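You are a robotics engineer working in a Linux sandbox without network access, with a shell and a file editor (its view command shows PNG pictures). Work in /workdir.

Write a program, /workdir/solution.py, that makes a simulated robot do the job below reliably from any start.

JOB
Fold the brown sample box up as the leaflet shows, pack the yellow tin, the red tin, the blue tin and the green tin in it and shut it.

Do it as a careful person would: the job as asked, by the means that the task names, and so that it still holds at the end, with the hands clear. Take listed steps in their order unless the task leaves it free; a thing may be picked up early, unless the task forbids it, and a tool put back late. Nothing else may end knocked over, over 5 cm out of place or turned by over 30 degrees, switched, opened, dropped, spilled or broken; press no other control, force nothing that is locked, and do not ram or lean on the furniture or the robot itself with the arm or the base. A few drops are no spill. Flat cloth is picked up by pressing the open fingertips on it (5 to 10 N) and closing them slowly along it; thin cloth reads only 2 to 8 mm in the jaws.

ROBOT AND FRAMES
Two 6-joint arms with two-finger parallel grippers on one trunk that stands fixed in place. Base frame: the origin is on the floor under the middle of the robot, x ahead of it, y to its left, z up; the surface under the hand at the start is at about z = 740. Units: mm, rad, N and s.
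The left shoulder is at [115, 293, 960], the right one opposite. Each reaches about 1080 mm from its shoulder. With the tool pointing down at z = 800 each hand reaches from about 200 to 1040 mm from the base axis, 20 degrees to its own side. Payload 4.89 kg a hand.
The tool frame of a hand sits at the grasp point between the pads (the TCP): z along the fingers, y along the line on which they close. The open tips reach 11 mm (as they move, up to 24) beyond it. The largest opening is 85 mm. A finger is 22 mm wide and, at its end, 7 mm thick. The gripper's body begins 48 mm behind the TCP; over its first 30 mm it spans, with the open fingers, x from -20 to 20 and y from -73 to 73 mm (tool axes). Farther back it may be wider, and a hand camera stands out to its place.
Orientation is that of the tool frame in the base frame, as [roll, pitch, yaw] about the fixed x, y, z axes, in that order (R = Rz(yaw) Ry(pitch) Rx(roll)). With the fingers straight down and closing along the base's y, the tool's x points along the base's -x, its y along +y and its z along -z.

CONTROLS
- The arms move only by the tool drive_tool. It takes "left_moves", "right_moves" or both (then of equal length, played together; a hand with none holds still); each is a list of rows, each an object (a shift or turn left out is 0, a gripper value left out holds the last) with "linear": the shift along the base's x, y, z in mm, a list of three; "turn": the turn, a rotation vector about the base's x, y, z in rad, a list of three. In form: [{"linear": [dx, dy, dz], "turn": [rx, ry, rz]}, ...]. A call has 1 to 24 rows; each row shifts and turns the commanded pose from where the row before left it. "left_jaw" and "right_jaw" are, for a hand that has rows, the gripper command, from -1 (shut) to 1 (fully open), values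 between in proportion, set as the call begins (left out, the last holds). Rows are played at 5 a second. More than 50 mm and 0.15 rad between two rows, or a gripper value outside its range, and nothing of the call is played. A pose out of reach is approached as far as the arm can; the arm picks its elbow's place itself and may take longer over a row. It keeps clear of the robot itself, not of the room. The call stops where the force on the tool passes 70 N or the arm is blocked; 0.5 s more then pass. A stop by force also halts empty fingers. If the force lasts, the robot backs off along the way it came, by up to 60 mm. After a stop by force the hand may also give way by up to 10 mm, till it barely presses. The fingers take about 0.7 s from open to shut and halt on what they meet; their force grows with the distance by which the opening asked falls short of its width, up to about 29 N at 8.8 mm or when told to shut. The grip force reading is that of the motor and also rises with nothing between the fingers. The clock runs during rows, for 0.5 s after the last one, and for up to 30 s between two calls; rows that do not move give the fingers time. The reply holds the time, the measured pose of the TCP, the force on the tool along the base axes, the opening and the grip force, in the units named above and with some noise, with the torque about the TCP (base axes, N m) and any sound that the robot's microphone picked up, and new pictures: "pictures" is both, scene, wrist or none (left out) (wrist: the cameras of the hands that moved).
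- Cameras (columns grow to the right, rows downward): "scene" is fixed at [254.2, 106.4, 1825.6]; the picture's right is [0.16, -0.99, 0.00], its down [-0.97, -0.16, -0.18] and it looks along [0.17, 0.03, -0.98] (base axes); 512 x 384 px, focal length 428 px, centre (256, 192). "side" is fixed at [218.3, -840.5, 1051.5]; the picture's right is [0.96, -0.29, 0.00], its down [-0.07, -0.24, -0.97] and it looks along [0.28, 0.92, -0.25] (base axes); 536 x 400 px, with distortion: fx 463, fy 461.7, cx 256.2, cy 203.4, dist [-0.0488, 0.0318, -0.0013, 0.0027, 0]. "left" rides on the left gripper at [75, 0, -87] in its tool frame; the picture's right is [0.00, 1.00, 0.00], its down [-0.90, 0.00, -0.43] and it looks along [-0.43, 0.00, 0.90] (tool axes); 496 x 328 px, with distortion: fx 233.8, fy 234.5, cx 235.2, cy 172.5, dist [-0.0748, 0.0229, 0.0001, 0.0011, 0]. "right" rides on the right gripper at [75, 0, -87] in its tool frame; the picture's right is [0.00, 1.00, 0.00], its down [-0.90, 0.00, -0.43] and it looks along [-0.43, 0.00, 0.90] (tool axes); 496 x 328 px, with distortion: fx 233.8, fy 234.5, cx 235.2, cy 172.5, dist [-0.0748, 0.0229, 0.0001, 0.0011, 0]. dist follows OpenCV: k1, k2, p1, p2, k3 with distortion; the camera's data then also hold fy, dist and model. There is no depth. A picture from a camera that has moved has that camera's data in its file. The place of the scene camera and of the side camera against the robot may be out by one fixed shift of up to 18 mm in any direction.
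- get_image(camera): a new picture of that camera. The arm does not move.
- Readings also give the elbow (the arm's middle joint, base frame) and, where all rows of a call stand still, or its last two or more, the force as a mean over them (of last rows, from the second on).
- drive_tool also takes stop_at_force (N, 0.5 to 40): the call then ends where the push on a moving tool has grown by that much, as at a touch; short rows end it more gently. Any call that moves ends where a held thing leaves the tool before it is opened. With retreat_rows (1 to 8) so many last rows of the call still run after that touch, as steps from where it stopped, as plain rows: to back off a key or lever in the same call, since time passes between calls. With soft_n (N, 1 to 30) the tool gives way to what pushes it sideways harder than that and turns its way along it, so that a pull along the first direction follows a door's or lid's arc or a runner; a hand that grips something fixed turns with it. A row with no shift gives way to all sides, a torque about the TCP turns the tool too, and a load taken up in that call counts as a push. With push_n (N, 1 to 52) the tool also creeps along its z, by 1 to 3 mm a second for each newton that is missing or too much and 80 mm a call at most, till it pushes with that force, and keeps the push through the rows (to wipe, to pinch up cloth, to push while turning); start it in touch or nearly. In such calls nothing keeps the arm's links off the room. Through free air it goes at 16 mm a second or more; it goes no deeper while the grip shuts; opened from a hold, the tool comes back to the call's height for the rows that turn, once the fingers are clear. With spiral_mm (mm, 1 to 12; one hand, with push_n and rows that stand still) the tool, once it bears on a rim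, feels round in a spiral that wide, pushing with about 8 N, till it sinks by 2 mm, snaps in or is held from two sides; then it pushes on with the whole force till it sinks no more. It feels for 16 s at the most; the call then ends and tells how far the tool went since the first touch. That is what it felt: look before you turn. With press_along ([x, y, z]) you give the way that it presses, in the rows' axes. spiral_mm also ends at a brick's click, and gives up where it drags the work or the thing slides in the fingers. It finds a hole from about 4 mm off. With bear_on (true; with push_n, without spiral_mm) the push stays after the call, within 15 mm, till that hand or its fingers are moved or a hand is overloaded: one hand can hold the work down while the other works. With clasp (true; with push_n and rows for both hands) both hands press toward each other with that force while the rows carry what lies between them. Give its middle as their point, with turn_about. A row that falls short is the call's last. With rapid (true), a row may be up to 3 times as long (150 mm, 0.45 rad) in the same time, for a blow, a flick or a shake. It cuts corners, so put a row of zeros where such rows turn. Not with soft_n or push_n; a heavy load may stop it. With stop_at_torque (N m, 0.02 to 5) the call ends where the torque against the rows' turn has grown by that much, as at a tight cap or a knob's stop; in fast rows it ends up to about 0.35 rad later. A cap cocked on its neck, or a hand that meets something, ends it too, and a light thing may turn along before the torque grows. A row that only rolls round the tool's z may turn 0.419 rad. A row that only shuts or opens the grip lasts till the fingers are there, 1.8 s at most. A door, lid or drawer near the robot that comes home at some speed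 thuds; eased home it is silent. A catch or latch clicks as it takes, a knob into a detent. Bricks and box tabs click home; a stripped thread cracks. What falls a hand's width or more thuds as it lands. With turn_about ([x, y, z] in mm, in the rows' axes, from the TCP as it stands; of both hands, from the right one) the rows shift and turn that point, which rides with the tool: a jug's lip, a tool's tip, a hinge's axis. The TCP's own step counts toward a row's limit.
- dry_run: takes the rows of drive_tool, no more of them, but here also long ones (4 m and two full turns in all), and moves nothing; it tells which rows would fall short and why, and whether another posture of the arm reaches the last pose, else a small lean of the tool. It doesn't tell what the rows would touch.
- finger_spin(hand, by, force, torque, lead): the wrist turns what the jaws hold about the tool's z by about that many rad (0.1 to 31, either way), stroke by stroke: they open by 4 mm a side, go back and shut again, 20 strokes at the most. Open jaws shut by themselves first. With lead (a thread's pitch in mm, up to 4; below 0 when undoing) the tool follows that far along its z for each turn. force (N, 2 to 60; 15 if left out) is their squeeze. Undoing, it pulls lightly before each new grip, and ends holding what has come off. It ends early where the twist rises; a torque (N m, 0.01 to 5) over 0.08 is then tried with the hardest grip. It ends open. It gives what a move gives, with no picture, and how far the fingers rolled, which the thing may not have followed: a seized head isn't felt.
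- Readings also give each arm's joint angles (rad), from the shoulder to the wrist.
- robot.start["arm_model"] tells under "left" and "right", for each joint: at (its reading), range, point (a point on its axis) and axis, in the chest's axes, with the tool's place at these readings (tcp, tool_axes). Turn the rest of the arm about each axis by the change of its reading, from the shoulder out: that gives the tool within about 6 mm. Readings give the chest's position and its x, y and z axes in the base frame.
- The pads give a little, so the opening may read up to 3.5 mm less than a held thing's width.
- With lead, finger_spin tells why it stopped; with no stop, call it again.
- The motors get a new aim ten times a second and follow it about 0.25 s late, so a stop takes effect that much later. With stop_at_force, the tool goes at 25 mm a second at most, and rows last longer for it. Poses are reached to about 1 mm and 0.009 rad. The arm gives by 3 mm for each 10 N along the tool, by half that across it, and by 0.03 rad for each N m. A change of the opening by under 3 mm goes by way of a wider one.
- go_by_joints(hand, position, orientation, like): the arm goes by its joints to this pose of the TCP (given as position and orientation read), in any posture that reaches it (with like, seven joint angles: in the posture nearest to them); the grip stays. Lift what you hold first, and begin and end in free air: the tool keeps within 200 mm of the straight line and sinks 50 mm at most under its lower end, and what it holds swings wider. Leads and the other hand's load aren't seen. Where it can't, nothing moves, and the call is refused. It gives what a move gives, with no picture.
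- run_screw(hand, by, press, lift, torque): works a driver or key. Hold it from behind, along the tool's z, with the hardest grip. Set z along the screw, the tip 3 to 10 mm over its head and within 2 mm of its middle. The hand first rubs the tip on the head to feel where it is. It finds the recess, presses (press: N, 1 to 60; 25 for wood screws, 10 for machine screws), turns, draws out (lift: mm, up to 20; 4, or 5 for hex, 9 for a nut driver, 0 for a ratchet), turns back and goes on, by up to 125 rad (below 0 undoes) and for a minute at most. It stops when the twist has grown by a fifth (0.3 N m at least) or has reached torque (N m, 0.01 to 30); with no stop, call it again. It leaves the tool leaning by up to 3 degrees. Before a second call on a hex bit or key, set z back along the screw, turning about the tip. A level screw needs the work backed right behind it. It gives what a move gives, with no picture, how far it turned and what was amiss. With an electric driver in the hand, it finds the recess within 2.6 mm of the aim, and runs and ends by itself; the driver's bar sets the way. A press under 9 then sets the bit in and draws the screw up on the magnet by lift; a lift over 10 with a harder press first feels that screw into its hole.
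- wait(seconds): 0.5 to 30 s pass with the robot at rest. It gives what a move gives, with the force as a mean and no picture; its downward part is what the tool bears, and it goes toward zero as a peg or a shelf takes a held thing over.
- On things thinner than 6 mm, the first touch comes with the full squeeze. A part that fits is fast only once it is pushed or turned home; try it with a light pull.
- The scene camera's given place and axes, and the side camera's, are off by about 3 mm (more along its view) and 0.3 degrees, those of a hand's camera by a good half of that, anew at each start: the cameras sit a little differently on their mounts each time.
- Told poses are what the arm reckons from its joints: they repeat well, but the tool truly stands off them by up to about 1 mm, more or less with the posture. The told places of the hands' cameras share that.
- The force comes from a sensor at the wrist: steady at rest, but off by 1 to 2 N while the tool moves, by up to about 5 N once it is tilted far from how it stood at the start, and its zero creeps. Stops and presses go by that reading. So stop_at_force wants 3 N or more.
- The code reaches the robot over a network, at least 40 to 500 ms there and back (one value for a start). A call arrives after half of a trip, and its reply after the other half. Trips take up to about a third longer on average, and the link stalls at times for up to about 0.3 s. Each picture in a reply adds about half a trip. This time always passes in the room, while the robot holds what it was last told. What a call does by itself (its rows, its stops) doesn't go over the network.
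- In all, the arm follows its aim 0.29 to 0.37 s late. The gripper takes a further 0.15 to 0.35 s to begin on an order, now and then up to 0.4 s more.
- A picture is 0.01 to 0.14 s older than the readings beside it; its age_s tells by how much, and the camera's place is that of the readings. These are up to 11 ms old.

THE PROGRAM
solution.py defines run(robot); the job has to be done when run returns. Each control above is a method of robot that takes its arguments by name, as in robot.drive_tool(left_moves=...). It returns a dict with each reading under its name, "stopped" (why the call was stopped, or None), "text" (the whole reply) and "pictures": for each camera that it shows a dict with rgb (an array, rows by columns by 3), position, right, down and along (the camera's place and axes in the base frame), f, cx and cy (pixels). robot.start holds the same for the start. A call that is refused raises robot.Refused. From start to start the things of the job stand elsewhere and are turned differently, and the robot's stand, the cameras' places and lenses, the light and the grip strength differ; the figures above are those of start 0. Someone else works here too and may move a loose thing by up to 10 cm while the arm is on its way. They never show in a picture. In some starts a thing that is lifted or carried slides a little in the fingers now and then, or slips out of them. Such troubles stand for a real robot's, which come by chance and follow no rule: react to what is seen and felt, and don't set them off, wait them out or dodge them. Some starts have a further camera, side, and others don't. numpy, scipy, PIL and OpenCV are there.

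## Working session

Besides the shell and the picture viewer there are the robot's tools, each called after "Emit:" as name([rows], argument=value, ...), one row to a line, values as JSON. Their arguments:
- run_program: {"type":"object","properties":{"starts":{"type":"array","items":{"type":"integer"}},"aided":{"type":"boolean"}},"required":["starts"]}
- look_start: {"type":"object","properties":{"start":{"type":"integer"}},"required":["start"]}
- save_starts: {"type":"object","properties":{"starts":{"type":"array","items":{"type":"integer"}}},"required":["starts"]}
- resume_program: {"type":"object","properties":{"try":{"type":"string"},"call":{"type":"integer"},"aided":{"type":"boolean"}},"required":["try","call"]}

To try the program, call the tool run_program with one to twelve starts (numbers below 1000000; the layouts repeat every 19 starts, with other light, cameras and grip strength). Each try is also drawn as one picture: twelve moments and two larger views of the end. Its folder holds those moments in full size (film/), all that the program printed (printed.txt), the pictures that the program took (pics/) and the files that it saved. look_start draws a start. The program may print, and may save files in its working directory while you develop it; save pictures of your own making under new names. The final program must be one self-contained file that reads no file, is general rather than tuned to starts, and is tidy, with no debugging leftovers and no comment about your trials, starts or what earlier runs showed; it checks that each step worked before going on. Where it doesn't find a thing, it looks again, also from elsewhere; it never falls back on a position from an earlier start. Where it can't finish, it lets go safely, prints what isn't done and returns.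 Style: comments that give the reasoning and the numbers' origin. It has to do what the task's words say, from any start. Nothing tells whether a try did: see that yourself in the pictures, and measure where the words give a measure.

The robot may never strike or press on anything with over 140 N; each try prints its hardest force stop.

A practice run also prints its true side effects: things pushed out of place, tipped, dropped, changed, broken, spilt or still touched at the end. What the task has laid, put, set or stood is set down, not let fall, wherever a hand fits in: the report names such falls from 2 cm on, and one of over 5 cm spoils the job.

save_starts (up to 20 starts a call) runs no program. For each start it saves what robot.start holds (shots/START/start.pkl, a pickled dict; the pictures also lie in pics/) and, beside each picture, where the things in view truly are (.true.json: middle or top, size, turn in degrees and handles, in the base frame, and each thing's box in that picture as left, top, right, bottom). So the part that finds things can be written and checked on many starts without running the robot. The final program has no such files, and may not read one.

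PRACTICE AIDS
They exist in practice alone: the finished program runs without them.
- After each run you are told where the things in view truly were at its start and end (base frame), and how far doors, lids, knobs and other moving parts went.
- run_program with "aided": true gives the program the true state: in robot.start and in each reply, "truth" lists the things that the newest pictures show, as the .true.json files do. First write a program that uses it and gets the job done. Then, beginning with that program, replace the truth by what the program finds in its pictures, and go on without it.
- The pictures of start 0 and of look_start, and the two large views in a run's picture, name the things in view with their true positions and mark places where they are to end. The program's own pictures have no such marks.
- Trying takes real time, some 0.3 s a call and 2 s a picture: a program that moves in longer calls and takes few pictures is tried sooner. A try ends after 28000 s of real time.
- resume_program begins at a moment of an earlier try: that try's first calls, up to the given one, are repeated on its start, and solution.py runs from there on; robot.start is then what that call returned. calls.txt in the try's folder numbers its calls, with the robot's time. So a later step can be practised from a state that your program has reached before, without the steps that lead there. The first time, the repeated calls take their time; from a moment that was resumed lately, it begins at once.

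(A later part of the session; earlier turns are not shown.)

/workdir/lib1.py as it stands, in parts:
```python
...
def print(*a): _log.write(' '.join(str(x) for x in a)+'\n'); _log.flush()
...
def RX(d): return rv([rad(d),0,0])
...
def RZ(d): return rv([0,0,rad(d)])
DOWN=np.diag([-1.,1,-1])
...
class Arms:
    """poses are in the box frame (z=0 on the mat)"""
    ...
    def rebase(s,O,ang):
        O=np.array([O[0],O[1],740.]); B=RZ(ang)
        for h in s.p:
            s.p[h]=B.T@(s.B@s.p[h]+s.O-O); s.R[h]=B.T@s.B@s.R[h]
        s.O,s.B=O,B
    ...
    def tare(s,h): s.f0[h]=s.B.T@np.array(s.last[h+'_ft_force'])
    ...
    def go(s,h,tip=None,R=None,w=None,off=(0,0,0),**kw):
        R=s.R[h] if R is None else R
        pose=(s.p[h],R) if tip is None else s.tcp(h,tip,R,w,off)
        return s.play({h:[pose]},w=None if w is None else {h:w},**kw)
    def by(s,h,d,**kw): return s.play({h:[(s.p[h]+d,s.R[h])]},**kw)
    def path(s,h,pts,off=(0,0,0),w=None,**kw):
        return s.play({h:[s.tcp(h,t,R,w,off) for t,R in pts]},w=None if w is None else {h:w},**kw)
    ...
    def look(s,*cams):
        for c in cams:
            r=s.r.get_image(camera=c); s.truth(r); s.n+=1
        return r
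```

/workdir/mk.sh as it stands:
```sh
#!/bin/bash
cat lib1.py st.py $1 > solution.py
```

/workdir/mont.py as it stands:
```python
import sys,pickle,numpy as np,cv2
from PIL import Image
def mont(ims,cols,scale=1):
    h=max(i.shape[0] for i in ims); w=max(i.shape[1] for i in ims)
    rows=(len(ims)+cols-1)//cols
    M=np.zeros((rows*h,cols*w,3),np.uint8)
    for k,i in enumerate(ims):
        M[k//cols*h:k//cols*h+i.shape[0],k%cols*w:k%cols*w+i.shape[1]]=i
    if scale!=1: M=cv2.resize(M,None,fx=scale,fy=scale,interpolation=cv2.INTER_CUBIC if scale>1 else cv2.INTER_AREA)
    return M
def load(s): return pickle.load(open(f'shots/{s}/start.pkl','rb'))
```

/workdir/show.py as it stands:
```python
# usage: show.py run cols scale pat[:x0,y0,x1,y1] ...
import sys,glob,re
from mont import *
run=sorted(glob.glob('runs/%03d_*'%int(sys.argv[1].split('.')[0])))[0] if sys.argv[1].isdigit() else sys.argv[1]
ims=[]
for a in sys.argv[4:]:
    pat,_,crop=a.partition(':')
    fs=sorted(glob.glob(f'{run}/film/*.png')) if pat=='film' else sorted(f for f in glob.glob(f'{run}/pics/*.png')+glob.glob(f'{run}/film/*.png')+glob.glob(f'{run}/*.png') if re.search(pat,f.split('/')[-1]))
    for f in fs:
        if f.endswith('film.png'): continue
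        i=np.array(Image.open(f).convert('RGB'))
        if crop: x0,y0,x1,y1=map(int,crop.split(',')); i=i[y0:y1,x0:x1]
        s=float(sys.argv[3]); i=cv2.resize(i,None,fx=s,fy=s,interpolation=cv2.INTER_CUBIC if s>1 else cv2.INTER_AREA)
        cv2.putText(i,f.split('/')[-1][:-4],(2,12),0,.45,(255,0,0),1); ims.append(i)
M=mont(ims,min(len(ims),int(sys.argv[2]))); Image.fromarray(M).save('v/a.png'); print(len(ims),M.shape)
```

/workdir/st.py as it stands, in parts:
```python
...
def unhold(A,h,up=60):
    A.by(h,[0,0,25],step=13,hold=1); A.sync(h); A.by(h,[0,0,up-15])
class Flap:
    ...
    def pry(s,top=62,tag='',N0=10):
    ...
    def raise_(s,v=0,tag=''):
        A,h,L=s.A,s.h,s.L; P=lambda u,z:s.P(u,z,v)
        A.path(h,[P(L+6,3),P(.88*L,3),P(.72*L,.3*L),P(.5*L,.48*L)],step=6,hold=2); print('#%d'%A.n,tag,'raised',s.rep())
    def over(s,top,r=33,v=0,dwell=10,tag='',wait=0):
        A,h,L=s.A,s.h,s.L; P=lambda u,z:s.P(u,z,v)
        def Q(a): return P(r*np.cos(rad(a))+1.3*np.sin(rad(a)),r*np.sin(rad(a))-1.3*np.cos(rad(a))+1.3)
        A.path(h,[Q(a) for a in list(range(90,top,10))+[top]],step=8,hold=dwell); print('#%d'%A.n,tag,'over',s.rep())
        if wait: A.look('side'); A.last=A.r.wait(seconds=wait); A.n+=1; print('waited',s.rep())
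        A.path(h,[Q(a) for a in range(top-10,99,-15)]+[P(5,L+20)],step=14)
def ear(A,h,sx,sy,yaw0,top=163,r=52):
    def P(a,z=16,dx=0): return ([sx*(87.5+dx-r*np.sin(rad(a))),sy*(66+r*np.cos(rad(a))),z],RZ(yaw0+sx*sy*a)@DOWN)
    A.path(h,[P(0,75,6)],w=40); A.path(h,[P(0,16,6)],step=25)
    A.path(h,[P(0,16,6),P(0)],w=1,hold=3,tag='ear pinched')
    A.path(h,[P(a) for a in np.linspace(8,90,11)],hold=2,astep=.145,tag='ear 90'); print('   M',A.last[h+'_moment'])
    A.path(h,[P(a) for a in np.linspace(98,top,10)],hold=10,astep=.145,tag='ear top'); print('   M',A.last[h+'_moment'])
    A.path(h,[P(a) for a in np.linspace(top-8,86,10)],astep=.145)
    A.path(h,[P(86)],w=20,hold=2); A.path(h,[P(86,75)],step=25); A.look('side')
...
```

```bash
cd /workdir; ./lg | grep -v '^ M'; tail -3 runs/021*/calls.txt
```

```text
runs/021_start0
#6 front pry L48.9 z0.7 u48.9 z0.2 N8.1 Fz4.3; u45.1 z21.7 N13.3 Fz2.2; u33.4 z36.8 N10.8 Fz5.7;
 T: IW 4 WT 10 Rbe -6 Rs 85 Ls 84 Lfe 86
#11 t173 scoop | l tip [0.7 136.3 18.3] F [1.1 0.9 0.3] w30.1 o[-3 -2 29] 
#12 t175 pinch | l tip [0.5 134.7 18.9] F [2.2 -6.7 1.5] w3.2 o[-2 -1 29] 
 T: IW 17 WT 23 FW 3 Rbe -6 Lfe 86 Rfe 86 Rs 85 Ls 84
#14 t180 up | l tip [1. 66.4 74.9] F [0.5 2.3 -3.7] w3.2 o[-2 1 30] 
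 T: box [-0.3 -0.2 3.] dyaw 0 tilt 1; IW 4 WT 12 BW 1 FW 86 Lfe 89 Rfe 89 Rbe -6 Rs 84 Ls 83
 T: IW 6 WT 11 Rbe -6 Rs 84 Ls 83 FW 44 Lfe 89
#20 t192 roll in | l tip [0.5 56.8 60.4] F [3.1 2.2 0.] w60.8 o[-2 0 30] 
 T: WT 25 IW 13 FW 91 Lfe 97 Rfe 98 Rbe -6 Rs 84 Ls 83
#23 t196 w46 | l tip [0.8 60.9 49.] F [3.6 -0. 5.7] w47.4 o[-2 0 29] 
 T: WT 44 IW 16 FW 91 Lfe 98 Rfe 99 Rbe -6 Rs 84 Ls 83
#25 t198 roll 2 | l tip [1.5 55.6 44.7] F [-0.1 1.4 12.2] w35.8 o[-2 0 29] 
 T: WT 58 IW 40 FW 91 Lfe 97 Rfe 98 Rbe -6 Rs 85 Ls 85
#27 t201 roll down | l tip [0.9 53. 24.1] F [-0.7 -0.8 4.1] w34.9 o[-2 1 29] 
 T: WT 92 IW 44 FW 90 Lfe 92 Rfe 92 Rbe -6 Rs 90 Ls 90
#29 t203 w | l tip [0.8 58.3 17.2] F [-1.3 -3.2 4.3] w25.3 o[-2 0 29] 
 T: WT 98 IW 56 FW 89 Lfe 90 Rfe 90 Rbe -6 Rs 90 Ls 90
#31 t205 squeeze | l tip [0.5 62.3 16.8] F [-1.5 -9.8 7.8] w17.9 o[-2 2 29] 
 T: WT 83 IW 83 FW 89 Lfe 90 Rfe 90 Rbe -6 Rs 90 Ls 90
#33 t207 down | l tip [0.5 62.7 16.9] F [-3.7 -5.6 20.8] w17.3 o[-1 3 29] 
 T: WT 81 IW 86 FW 89 Lfe 90 Rfe 90 Rbe -6 Rs 90 Ls 90
#35 t210 open | l tip [0.7 63.6 18.4] F [-0.4 0. -0.2] w30.1 o[-2 2 29] 
 T: WT 77 IW 102 FW 90 Lfe 90 Rfe 90 Rbe -6 Rs 89 Ls 89
93 206.9 s get_image
94 210.1 s drive_tool
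95 210.2 s get_image
```

```bash
cd /workdir
cat > e5.py <<'E'
def run(robot):
    A=Arms(robot,(469.3,-99.5),-7.3)
    A.last=robot.wait(seconds=1); print(A.last['text'][-300:])
    A.by(F,[0,0,60]); A.go(F,[0,10,90],RZ(90)@DOWN,w=85); A.look('left')
    A.go(F,[0,65,70],RZ(90)@DOWN,w=0,hold=4); A.tare(F)
    A.by(F,[0,0,-25],stop_at_force=5,tag='touch'); A.look('side')
    for i in range(3): A.by(F,[0,0,-3.5],hold=3,tag='press'); A.look('side')
    A.by(F,[0,0,40]); A.look('side')
    A.go(F,[0,65.5,70],DOWN,w=30); A.go(F,[0,65.5,15],DOWN,w=30); A.go(F,w=0,hold=5,tag='pinch'); A.look('side')
    A.go(F,w=30,hold=4); A.look('side')
    A.by(F,[0,0,60]); A.go(F,[0,10,90],RZ(90)@DOWN,w=85); A.look('left')
E
./mk.sh e5.py
```

```text
(no output)
```

Emit:
resume_program(try="021_start0", call=95, aided=true)

```text
start 0: the program ran to its end; ended at 241 s after 24 calls; force stops 0; side effects: sample box is still touched; picture: runs/022_start0/film.png
truly, at the start (base frame, mm): brown sample box middle [468.0, -100.0, 741.0], turned 173.0 degrees; yellow tin middle [343.0, 262.0, 754.0], turned -122.0 degrees; brown sample box inside top [468.0, -101.0, 743.0], turned 173.0 degrees; red tin middle [413.0, 264.0, 754.0], turned -108.0 degrees; blue tin middle [478.0, 234.0, 754.0], turned -94.0 degrees; green tin middle [548.0, 235.0, 754.0], turned -80.0 degrees; brown sample box left front ear middle [590.0, -19.0, 741.0], turned to -0.0 degrees (shut 90.0, open 0.0); brown sample box front wall middle [480.0, -7.0, 741.0], turned to -0.0 degrees (shut 90.0, open 0.0); brown sample box wall top middle [483.0, 20.0, 741.0], turned to -0.0 degrees (shut 90.0, open 0.0); brown sample box left side middle [578.0, -113.0, 741.0], turned to 0.0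 degrees (shut 90.0, open 0.0); brown sample box inner wall middle [487.0, 47.0, 741.0], turned to 0.0 degrees (shut 90.0, open 0.0); sample box leaflet middle [805.0, -105.0, 873.0], turned -83.0 degrees; brown sample box left back ear middle [566.0, -205.0, 741.0], turned to 0.0 degrees (shut 90.0, open 0.0); brown sample box right front ear middle [370.0, 9.0, 741.0], turned to -0.0 degrees (shut 90.0, open 0.0); brown sample box back wall middle [457.0, -192.0, 741.0], turned to -0.0 degrees (shut 90.0, open 0.0); brown sample box right side middle [358.0, -86.0, 741.0], turned to 0.0 degrees (shut 90.0, open 0.0)
truly, at the end (base frame, mm): brown sample box middle [470.0, -100.0, 741.0], turned 173.0 degrees; yellow tin middle [343.0, 262.0, 754.0], turned -122.0 degrees; brown sample box inside top [469.0, -101.0, 743.0], turned 173.0 degrees; green tin middle [548.0, 235.0, 754.0], turned -80.0 degrees; brown sample box back wall middle [458.0, -192.0, 742.0], turned to 0.4 degrees (shut 90.0, open 0.0); brown sample box wall top middle [478.0, -34.0, 790.0], turned to 86.2 degrees (shut 90.0, open 0.0); brown sample box inner wall middle [477.0, -38.0, 766.0], turned to 93.0 degrees (shut 90.0, open 0.0); brown sample box front wall middle [478.0, -31.0, 766.0], turned to 89.4 degrees (shut 90.0, open 0.0); brown sample box right back ear middle [370.0, -181.0, 765.0], turned to -5.4 degrees (shut 90.0, open 0.0); brown sample box left back ear middle [545.0, -202.0, 765.0], turned to -0.7 degrees (shut 90.0, open 0.0); brown sample box right side middle [383.0, -89.0, 766.0], turned to 89.1 degrees (shut 90.0, open 0.0); brown sample box left side middle [556.0, -110.0, 766.0], turned to 89.1 degrees (shut 90.0, open 0.0); brown sample box left front ear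 middle [535.0, -41.0, 766.0], turned to 89.6 degrees (shut 90.0, open 0.0); brown sample box right front ear middle [420.0, -27.0, 766.0], turned to 89.6 degrees (shut 90.0, open 0.0); brown sample box lid middle [448.0, -280.0, 742.0], turned to -0.3 degrees (shut 90.0, open 0.0); brown sample box right lid wing middle [348.0, -270.0, 742.0], turned to -0.0 degrees (shut 90.0, open 0.0)
truly, parts that move: brown sample box left front ear turns from 90 (shut) to 0 (open) degrees: -0 at the start, -0 to 97.5 on the way, 89.6 at the end; brown sample box front wall turns from 90 (shut) to 0 (open) degrees: -0 at the start, -0.1 to 91.2 on the way, 89.4 at the end; brown sample box wall top turns from 90 (shut) to 0 (open) degrees: -0 at the start, -0 to 97.5 on the way, 86.2 at the end; brown sample box left side turns from 90 (shut) to 0 (open) degrees: 0 at the start, 0 to 90.1 on the way, 89.1 at the end; brown sample box inner wall turns from 90 (shut) to 0 (open) degrees: 0 at the start, 0 to 102.1 on the way, 93 at the end; brown sample box left back ear turns from 90 (shut) to 0 (open) degrees: 0 at the start, -0.8 to 0 on the way, -0.7 at the end; brown sample box right front ear turns from 90 (shut) to 0 (open) degrees: -0 at the start, -0 to 98.6 on the way, 89.6 at the end; brown sample box back wall turns from 90 (shut) to 0 (open) degrees: -0 at the start, -0 to 1.2 on the way, 0.4 at the end
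```

```bash
cd /workdir; ./lg | grep -v '^ M'; python show.py 22 2 1.6 '^[01].*_left'
```

```text
runs/022_start0
th: 30
right_moment: [0.09, 0.12, -0.09]
right_width: 41.6
right_grasp_force: 3.7
right_joint angles: [-0.112, 0.553, 0.0, 2.478, 3.051, 0.77, -1.543]
right_elbow: [283.0, -437.9, 1320.9]
chest position: [-0.6, 0.1, 959.7]
chest axes: [[1.0, 0.0, 0.0005], [0.0, 1.0, -0.0002], [-0.0005, 0.0002, 1.0]]
 T: WT 78 IW 102 FW 90 Rbe -5 Rfe 90 Lfe 90 Rs 89 Ls 89
#5 t220 touch | l tip [-1.1 67.7 53.] F [0.2 -0.4 0.6] w0.0 o[-2 2 29] STOP row 1 (left hand): changed by as much heard: click, click
 T: WT 81 IW 98 FW 90 Rfe 90 Lfe 90 Rbe -5 Rs 89 Ls 89
#7 t222 press | l tip [-0.5 67. 52.5] F [-0.3 -0. 6.1] w0.0 o[-1 2 29] 
 T: WT 81 IW 98 FW 90 Rfe 90 Lfe 90 Rbe -5 Rs 89 Ls 89
#9 t223 press | l tip [-0.2 66.3 51.9] F [-2.9 0. 14.7] w0.0 o[-1 2 29] 
 T: WT 82 IW 97 FW 90 Rfe 90 Lfe 90 Rbe -5 Rs 89 Ls 89
#11 t225 press | l tip [-0.2 66. 51.4] F [-3.9 -0.4 21.5] w0.0 o[-1 2 28] 
 T: WT 87 IW 92 FW 90 Rfe 90 Lfe 90 Rbe -5 Rs 89 Ls 89
 T: WT 87 IW 92 FW 89 Rbe -5 Rfe 90 Lfe 90 Rs 89 Ls 89
#17 t234 pinch | l tip [0. 65.5 14.2] F [0.1 2.7 -0.2] w9.3 o[-2 1 29] 
 T: IW 93 WT 87 FW 90 Rfe 90 Lfe 90 Rbe -5 Rs 89 Ls 89
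 T: WT 86 IW 93 FW 89 Rfe 90 Lfe 90 Rbe -5 Rs 89 Ls 89
 T: WT 86 IW 93 FW 89 Rbe -5 Rs 89 Ls 89 Lfe 90 Rfe 90
2 (525, 1588, 3)
```

View /workdir/v/a.png

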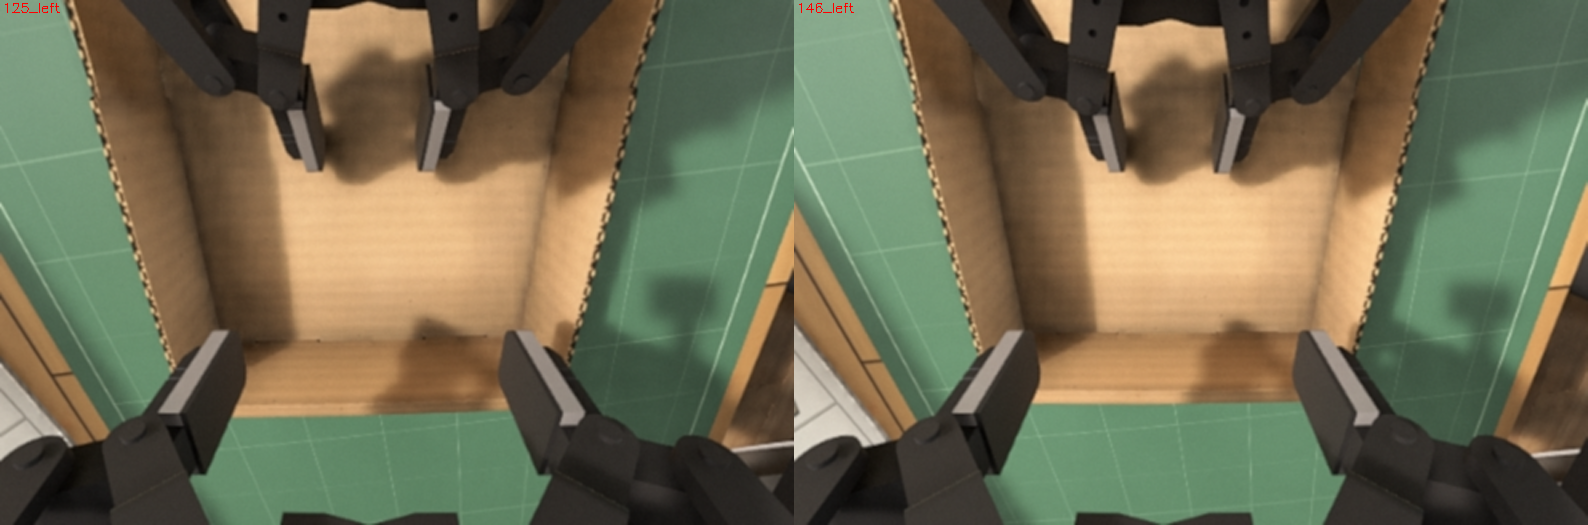

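```bash
cd /workdir
cat >> st.py <<'E'
def pinch_fw(A,h,x,R=DOWN):
    A.go(h,[x,65.5,75],R,w=30); A.go(h,[x,65.5,16],R,step=25); A.go(h,w=0,hold=4,tag='pinch fw')
def let_go(A,h,up=62):
    A.go(h,w=30,hold=3); A.by(h,[0,0,up],step=30)
def back_ears(A):
    pinch_fw(A,F,-48); unhold(A,B,70)
    ear(A,B,1,-1,90,r=47)
    let_go(A,F); pinch_fw(A,F,48)
    ear(A,B,-1,-1,-90,r=47)
    let_go(A,F); A.go(F,[0,260,160])
def tip_tray(A,O=None,ang=0):
    pinch_fw(A,B,0)
    def P(a): return (np.array([0,-69,1.3])+RX(a)@[0,134.5,14.7],RX(a)@DOWN)
    A.path(B,[P(a) for a in range(5,46,5)],hold=2,tag='tip 45'); print('   M',A.last[B+'_moment']); A.look('side')
    A.path(B,[P(a) for a in range(51,94,6)],hold=10,tag='tip 93'); print('   M',A.last[B+'_moment']); A.look('side')
    A.path(B,[P(a) for a in range(84,-1,-7)],hold=1,tag='back'); A.look('side')
    if O is not None:
        A.by(B,[0,0,3]); A.rebase(O,ang); A.go(B,[0,65.5,19],DOWN,step=20); A.by(B,[0,0,-3])
    let_go(A,B,100); A.go(B,[-40,40,260]); A.go(B,[-40,-300,260]); A.look('side')
def hold_lid(A):
    R=RX(-30)@RZ(90)@DOWN; s=82
    def P(b,n=1.3): return (np.array([0,-69,1.3])+RX(-b)@[0,-s,n]+[0,-9.5,5.5],R)
    A.go(F,[0,-40,150],R,w=30); A.path(F,[P(55,15)],step=25)
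    A.path(F,[P(b) for b in (52,44,36,28,20,12,6)],step=8,hold=2); A.tare(F)
    A.by(F,[0,0,-20],stop_at_force=4)
    A.by(F,[0,0,0],hold=3,push_n=30,bear_on=True,press_along=[0,0,-1],tag='lid held'); A.look('side')
def lid_flaps(A):
    for sx in(1,-1):
        R=RZ(90+sx*90)@DOWN
        if sx<0: A.go(B,[30,-290,110],RZ(90)@DOWN)
        A.go(B,[sx*140,-220,110],R,w=10)
        f=Flap(A,B,(sx*82,-183),(sx,0),39.5,R,w=10)
        f.pry(tag='wing'); f.raise_(v=-sx*20); f.over(180,r=29,v=-sx*20,dwell=12); A.look('side')
    A.go(B,[-60,-300,110],RZ(45)@DOWN)
    f=Flap(A,B,(0,-245),(0,-1),40,RZ(90)@DOWN,w=10)
    f.pry(tag='flap'); f.raise_(); f.over(118,r=29,dwell=4); A.look('side')
    A.go(B,[0,-330,200])
def release_lid(A):
    R=RX(-30)@RZ(90)@DOWN; s=82
    def P(b,n=1.3): return (np.array([0,-69,1.3])+RX(-b)@[0,-s,n]+[0,-9.5,5.5],R)
    A.path(F,[P(b) for b in (6,14,22,30,38,46,54)]+[P(55,25)],step=6)
    A.go(F,[0,0,160]); A.look('side')
E
cat > e5.py <<'E'
def run(robot):
    A=Arms(robot,(469.7,-99.7),-7.3)
    back_ears(A); tip_tray(A,(480,-50),0); hold_lid(A); lid_flaps(A); release_lid(A)
E
./mk.sh e5.py; tail -2 runs/022*/calls.txt
```

```text
118 241.0 s drive_tool
119 241.3 s get_image
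```

Emit:
resume_program(try="022_start0", call=119, aided=true)

```text
start 0: the program ran to its end; ended at 481 s after 120 calls; force stops 1, the hardest at 70 N; side effects: none; picture: runs/023_start0/film.png
truly, at the start (base frame, mm): brown sample box middle [468.0, -100.0, 741.0], turned 173.0 degrees; yellow tin middle [343.0, 262.0, 754.0], turned -122.0 degrees; brown sample box inside top [468.0, -101.0, 743.0], turned 173.0 degrees; red tin middle [413.0, 264.0, 754.0], turned -108.0 degrees; blue tin middle [478.0, 234.0, 754.0], turned -94.0 degrees; green tin middle [548.0, 235.0, 754.0], turned -80.0 degrees; brown sample box left front ear middle [590.0, -19.0, 741.0], turned to -0.0 degrees (shut 90.0, open 0.0); brown sample box front wall middle [480.0, -7.0, 741.0], turned to -0.0 degrees (shut 90.0, open 0.0); brown sample box wall top middle [483.0, 20.0, 741.0], turned to -0.0 degrees (shut 90.0, open 0.0); brown sample box left side middle [578.0, -113.0, 741.0], turned to 0.0 degrees (shut 90.0, open 0.0); brown sample box inner wall middle [487.0, 47.0, 741.0], turned to 0.0 degrees (shut 90.0, open 0.0); sample box leaflet middle [805.0, -105.0, 873.0], turned -83.0 degrees; brown sample box left back ear middle [566.0, -205.0, 741.0], turned to 0.0 degrees (shut 90.0, open 0.0); brown sample box right front ear middle [370.0, 9.0, 741.0], turned to -0.0 degrees (shut 90.0, open 0.0); brown sample box back wall middle [457.0, -192.0, 741.0], turned to -0.0 degrees (shut 90.0, open 0.0); brown sample box right side middle [358.0, -86.0, 741.0], turned to 0.0 degrees (shut 90.0, open 0.0)
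truly, at the end (base frame, mm): brown sample box middle [497.0, -45.0, 782.0], turned -179.0 degrees; yellow tin middle [343.0, 262.0, 754.0], turned -122.0 degrees; brown sample box inside top [497.0, -48.0, 782.0], turned -179.0 degrees; red tin middle [413.0, 264.0, 754.0], turned -108.0 degrees; brown sample box wall top middle [496.0, -20.0, 860.0], turned to 85.5 degrees (shut 90.0, open 0.0); brown sample box front wall middle [496.0, -3.0, 842.0], turned to 89.4 degrees (shut 90.0, open 0.0); brown sample box inner wall middle [496.0, -10.0, 839.0], turned to 93.6 degrees (shut 90.0, open 0.0); brown sample box right side middle [410.0, -61.0, 802.0], turned to 89.0 degrees (shut 90.0, open 0.0); brown sample box left side middle [583.0, -59.0, 802.0], turned to 89.8 degrees (shut 90.0, open 0.0); brown sample box right back ear middle [437.0, -115.0, 763.0], turned to 87.3 degrees (shut 90.0, open 0.0); brown sample box left back ear middle [557.0, -113.0, 762.0], turned to 87.1 degrees (shut 90.0, open 0.0); brown sample box back wall middle [498.0, -126.0, 741.0], turned to 35.9 degrees (shut 90.0, open 0.0); brown sample box lid flap middle [500.0, -297.0, 742.0], turned to 1.1 degrees (shut 90.0, open 0.0); brown sample box lid middle [499.0, -214.0, 742.0], turned to -0.0 degrees (shut 90.0, open 0.0); brown sample box right lid wing middle [399.0, -218.0, 742.0], turned to 0.0 degrees (shut 90.0, open 0.0); brown sample box left lid wing middle [592.0, -215.0, 755.0], turned to 49.3 degrees (shut 90.0, open 0.0)
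truly, parts that move: brown sample box left front ear turns from 90 (shut) to 0 (open) degrees: -0 at the start, -0 to 90.5 on the way, 89.6 at the end; brown sample box front wall turns from 90 (shut) to 0 (open) degrees: -0 at the start, -0 to 90.5 on the way, 89.4 at the end; brown sample box wall top turns from 90 (shut) to 0 (open) degrees: -0 at the start, -0 to 87.3 on the way, 85.5 at the end; brown sample box left side turns from 90 (shut) to 0 (open) degrees: 0 at the start, 0 to 90.1 on the way, 89.8 at the end; brown sample box inner wall turns from 90 (shut) to 0 (open) degrees: 0 at the start, 0 to 102.1 on the way, 93.6 at the end; brown sample box left back ear turns from 90 (shut) to 0 (open) degrees: 0 at the start, -0.7 to 158.1 on the way, 87.1 at the end; brown sample box right front ear turns from 90 (shut) to 0 (open) degrees: -0 at the start, -0 to 90.5 on the way, 89.6 at the end; brown sample box back wall turns from 90 (shut) to 0 (open) degrees: -0 at the start, -0.1 to 90.5 on the way, 35.9 at the end
```

```bash
cd /workdir; ./lg | sed -E 's/ (WT|IW|FW|[LR]fe|[LR]s) (8[5-9]|9[0-4])//g'
```

```text
runs/023_start0
#3 t248 pinch fw | l tip [-49.2 65.2 15.2] F [-1.3 1.3 3.] w9.6 o[-2 1 29] 
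held thing left
#9 t259 ear pinched | r tip [86.4 -113.1 16.3] F [1.1 -0.8 0.3] w2.9 o[1 0 0] 
#10 t262 ear 90 | r tip [39.4 -66.5 16.6] F [0.3 0.2 0.] w2.9 o[1 0 1] 
 M [0.02, 0.07, 0.03]
#11 t267 ear top | r tip [70.9 -21.8 16.4] F [-6.3 -2.6 1.9] w4.5 o[7 2 0] 
 M [0.16, 0.21, 0.78]
 T: box [0.5 -1.3 2.] dyaw 0 tilt 0; Lbe 86 Rbe -5
#20 t282 pinch fw | l tip [47. 64.6 15.4] F [0.7 -0.5 0.5] w9.6 o[0 0 0] 
#23 t289 ear pinched | r tip [-88.1 -112.9 17.3] F [2.8 1. -0.6] w3.2 o[-1 -1 0] 
#24 t292 ear 90 | r tip [-41.1 -66.1 17.1] F [2.5 0.1 -0.2] w3.2 o[-1 -1 0] 
 M [0.09, 0.06, -0.06]
#25 t297 ear top | r tip [-72.1 -22.4 16.9] F [10.5 -2.1 0.1] w4.5 o[-8 1 2] 
 M [-0.23, 0.29, -0.9]
 T: box [-0.5 -1.4 2.] dyaw 0 tilt 0; IW 95 Rbe 86 Lbe 86
#35 t313 pinch fw | r tip [-1. 65.5 15.7] F [0.4 -0.2 0.5] w9.6 o[0 0 0] 
#36 t316 tip 45 | r tip [-0.3 15.7 108.1] F [-0.2 0.4 2.6] w9.6 o[0 -1 0] 
 M [-0.46, 0.01, -0.15]
 T: box [0.2 -22.5 53.] dyaw -1 tilt 43; IW 95 Rbe 86 Lbe 86 BW 38
#38 t321 tip 93 | r tip [-0.9 -90.5 136.8] F [-1.6 2.1 6.2] w9.6 o[0 -1 0] 
 M [-0.45, 0.04, -0.18]
 T: box [-0.3 -73.9 72.] dyaw 0 tilt 92; IW 95 BW 90 Rbe 90 Lbe 90
#40 t325 back | r tip [-0.5 65.2 16.8] F [0.2 0.1 0.5] w9.6 o[1 0 0] 
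 T: IW 95 Rbe 87 Lbe 87 BW 37
 T:
#54 t348 lid held | l tip [-0.3 -160.5 9.] F [-1.8 0.5 28.4] w31.7 o[0 0 0] 
 T: box [0. -15. 42.] dyaw 0 tilt 36; BW 36 Rbe 87 Lbe 87
#63 wing pry L40.8 z0.3 u40.8 z0.0 N8.7 Fz1.6; u37.0 z17.6 N9.0 Fz-0.7; u21.4 z34.2 N6.5 Fz3.6;
#65 raised u46.7 z2.8 N0.1 Fz0.0;
#66 over u2.6 z2.4 N4.0 Fz38.4;
 T: box [0. -15. 42.] dyaw 0 tilt 36; BW 36 Lw 50 Rbe 87 Lbe 87
#72 t387 | r tip [-112.1 -176.4 3.3] F [-0.2 0.5 5.6] w10.2 o[-1 1 3] STOP row 4 (right hand): passed its limit 
#78 wing pry L24.9 z3.4 u36.8 z-1.5 N0.4 Fz-5.4; u32.9 z-1.5 N0.0 Fz-5.7; u29.2 z-1.5 N0.4 Fz-5.3; u24.9 z-1.4 N0.7 Fz-5.8; u19.8 z9.5 N-0.1 Fz-6.6;
#81 wing pry L24.9 z3.4 u22.1 z-1.8 N0.5 Fz-5.6; u19.5 z9.8 N-0.2 Fz-6.2;
#84 wing pry L24.9 z3.4 u21.9 z-1.7 N-0.2 Fz-5.7; u19.9 z9.3 N0.1 Fz-6.2;
#87 wing pry L24.9 z3.4 u23.0 z-1.5 N0.3 Fz-6.0; u20.7 z10.2 N0.0 Fz-5.9;
#89 raised u13.7 z11.5 N0.0 Fz-5.7;
#90 over u-27.7 z1.4 N0.1 Fz-5.9;
 T: box [10. -13. 42.] dyaw 3 tilt 36; BW 36 Rbe 87 Lbe 87 Lw 49
#102 flap pry L26.1 z0.1 u37.6 z0.2 N2.3 Fz3.3; u34.8 z0.1 N3.1 Fz3.3; u31.2 z0.3 N3.0 Fz4.2; u28.8 z0.1 N2.5 Fz3.6; u26.1 z0.1 N2.6 Fz3.9; u21.1 z10.5 N0.7 Fz-0.2;
#105 flap pry L26.1 z0.1 u23.4 z0.3 N2.1 Fz3.2; u20.8 z11.4 N0.5 Fz-0.3;
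#108 flap pry L26.1 z0.1 u23.3 z0.0 N2.4 Fz3.3; u20.8 z10.8 N0.1 Fz-0.1;
#111 flap pry L26.1 z0.1 u23.7 z0.0 N2.2 Fz3.0; u21.0 z11.6 N-0.1 Fz0.1;
#113 raised u13.7 z13.1 N0.6 Fz0.0;
#114 over u-12.2 z27.8 N0.3 Fz0.5;
 T: box [17. 5. 42.] dyaw 1 tilt 36; Fl 1 BW 36 Rbe 87 Lw 49 Lbe 87
 T: box [17. 5. 42.] dyaw 1 tilt 36; Rbe 87 Lbe 87 BW 36 Fl 1
```

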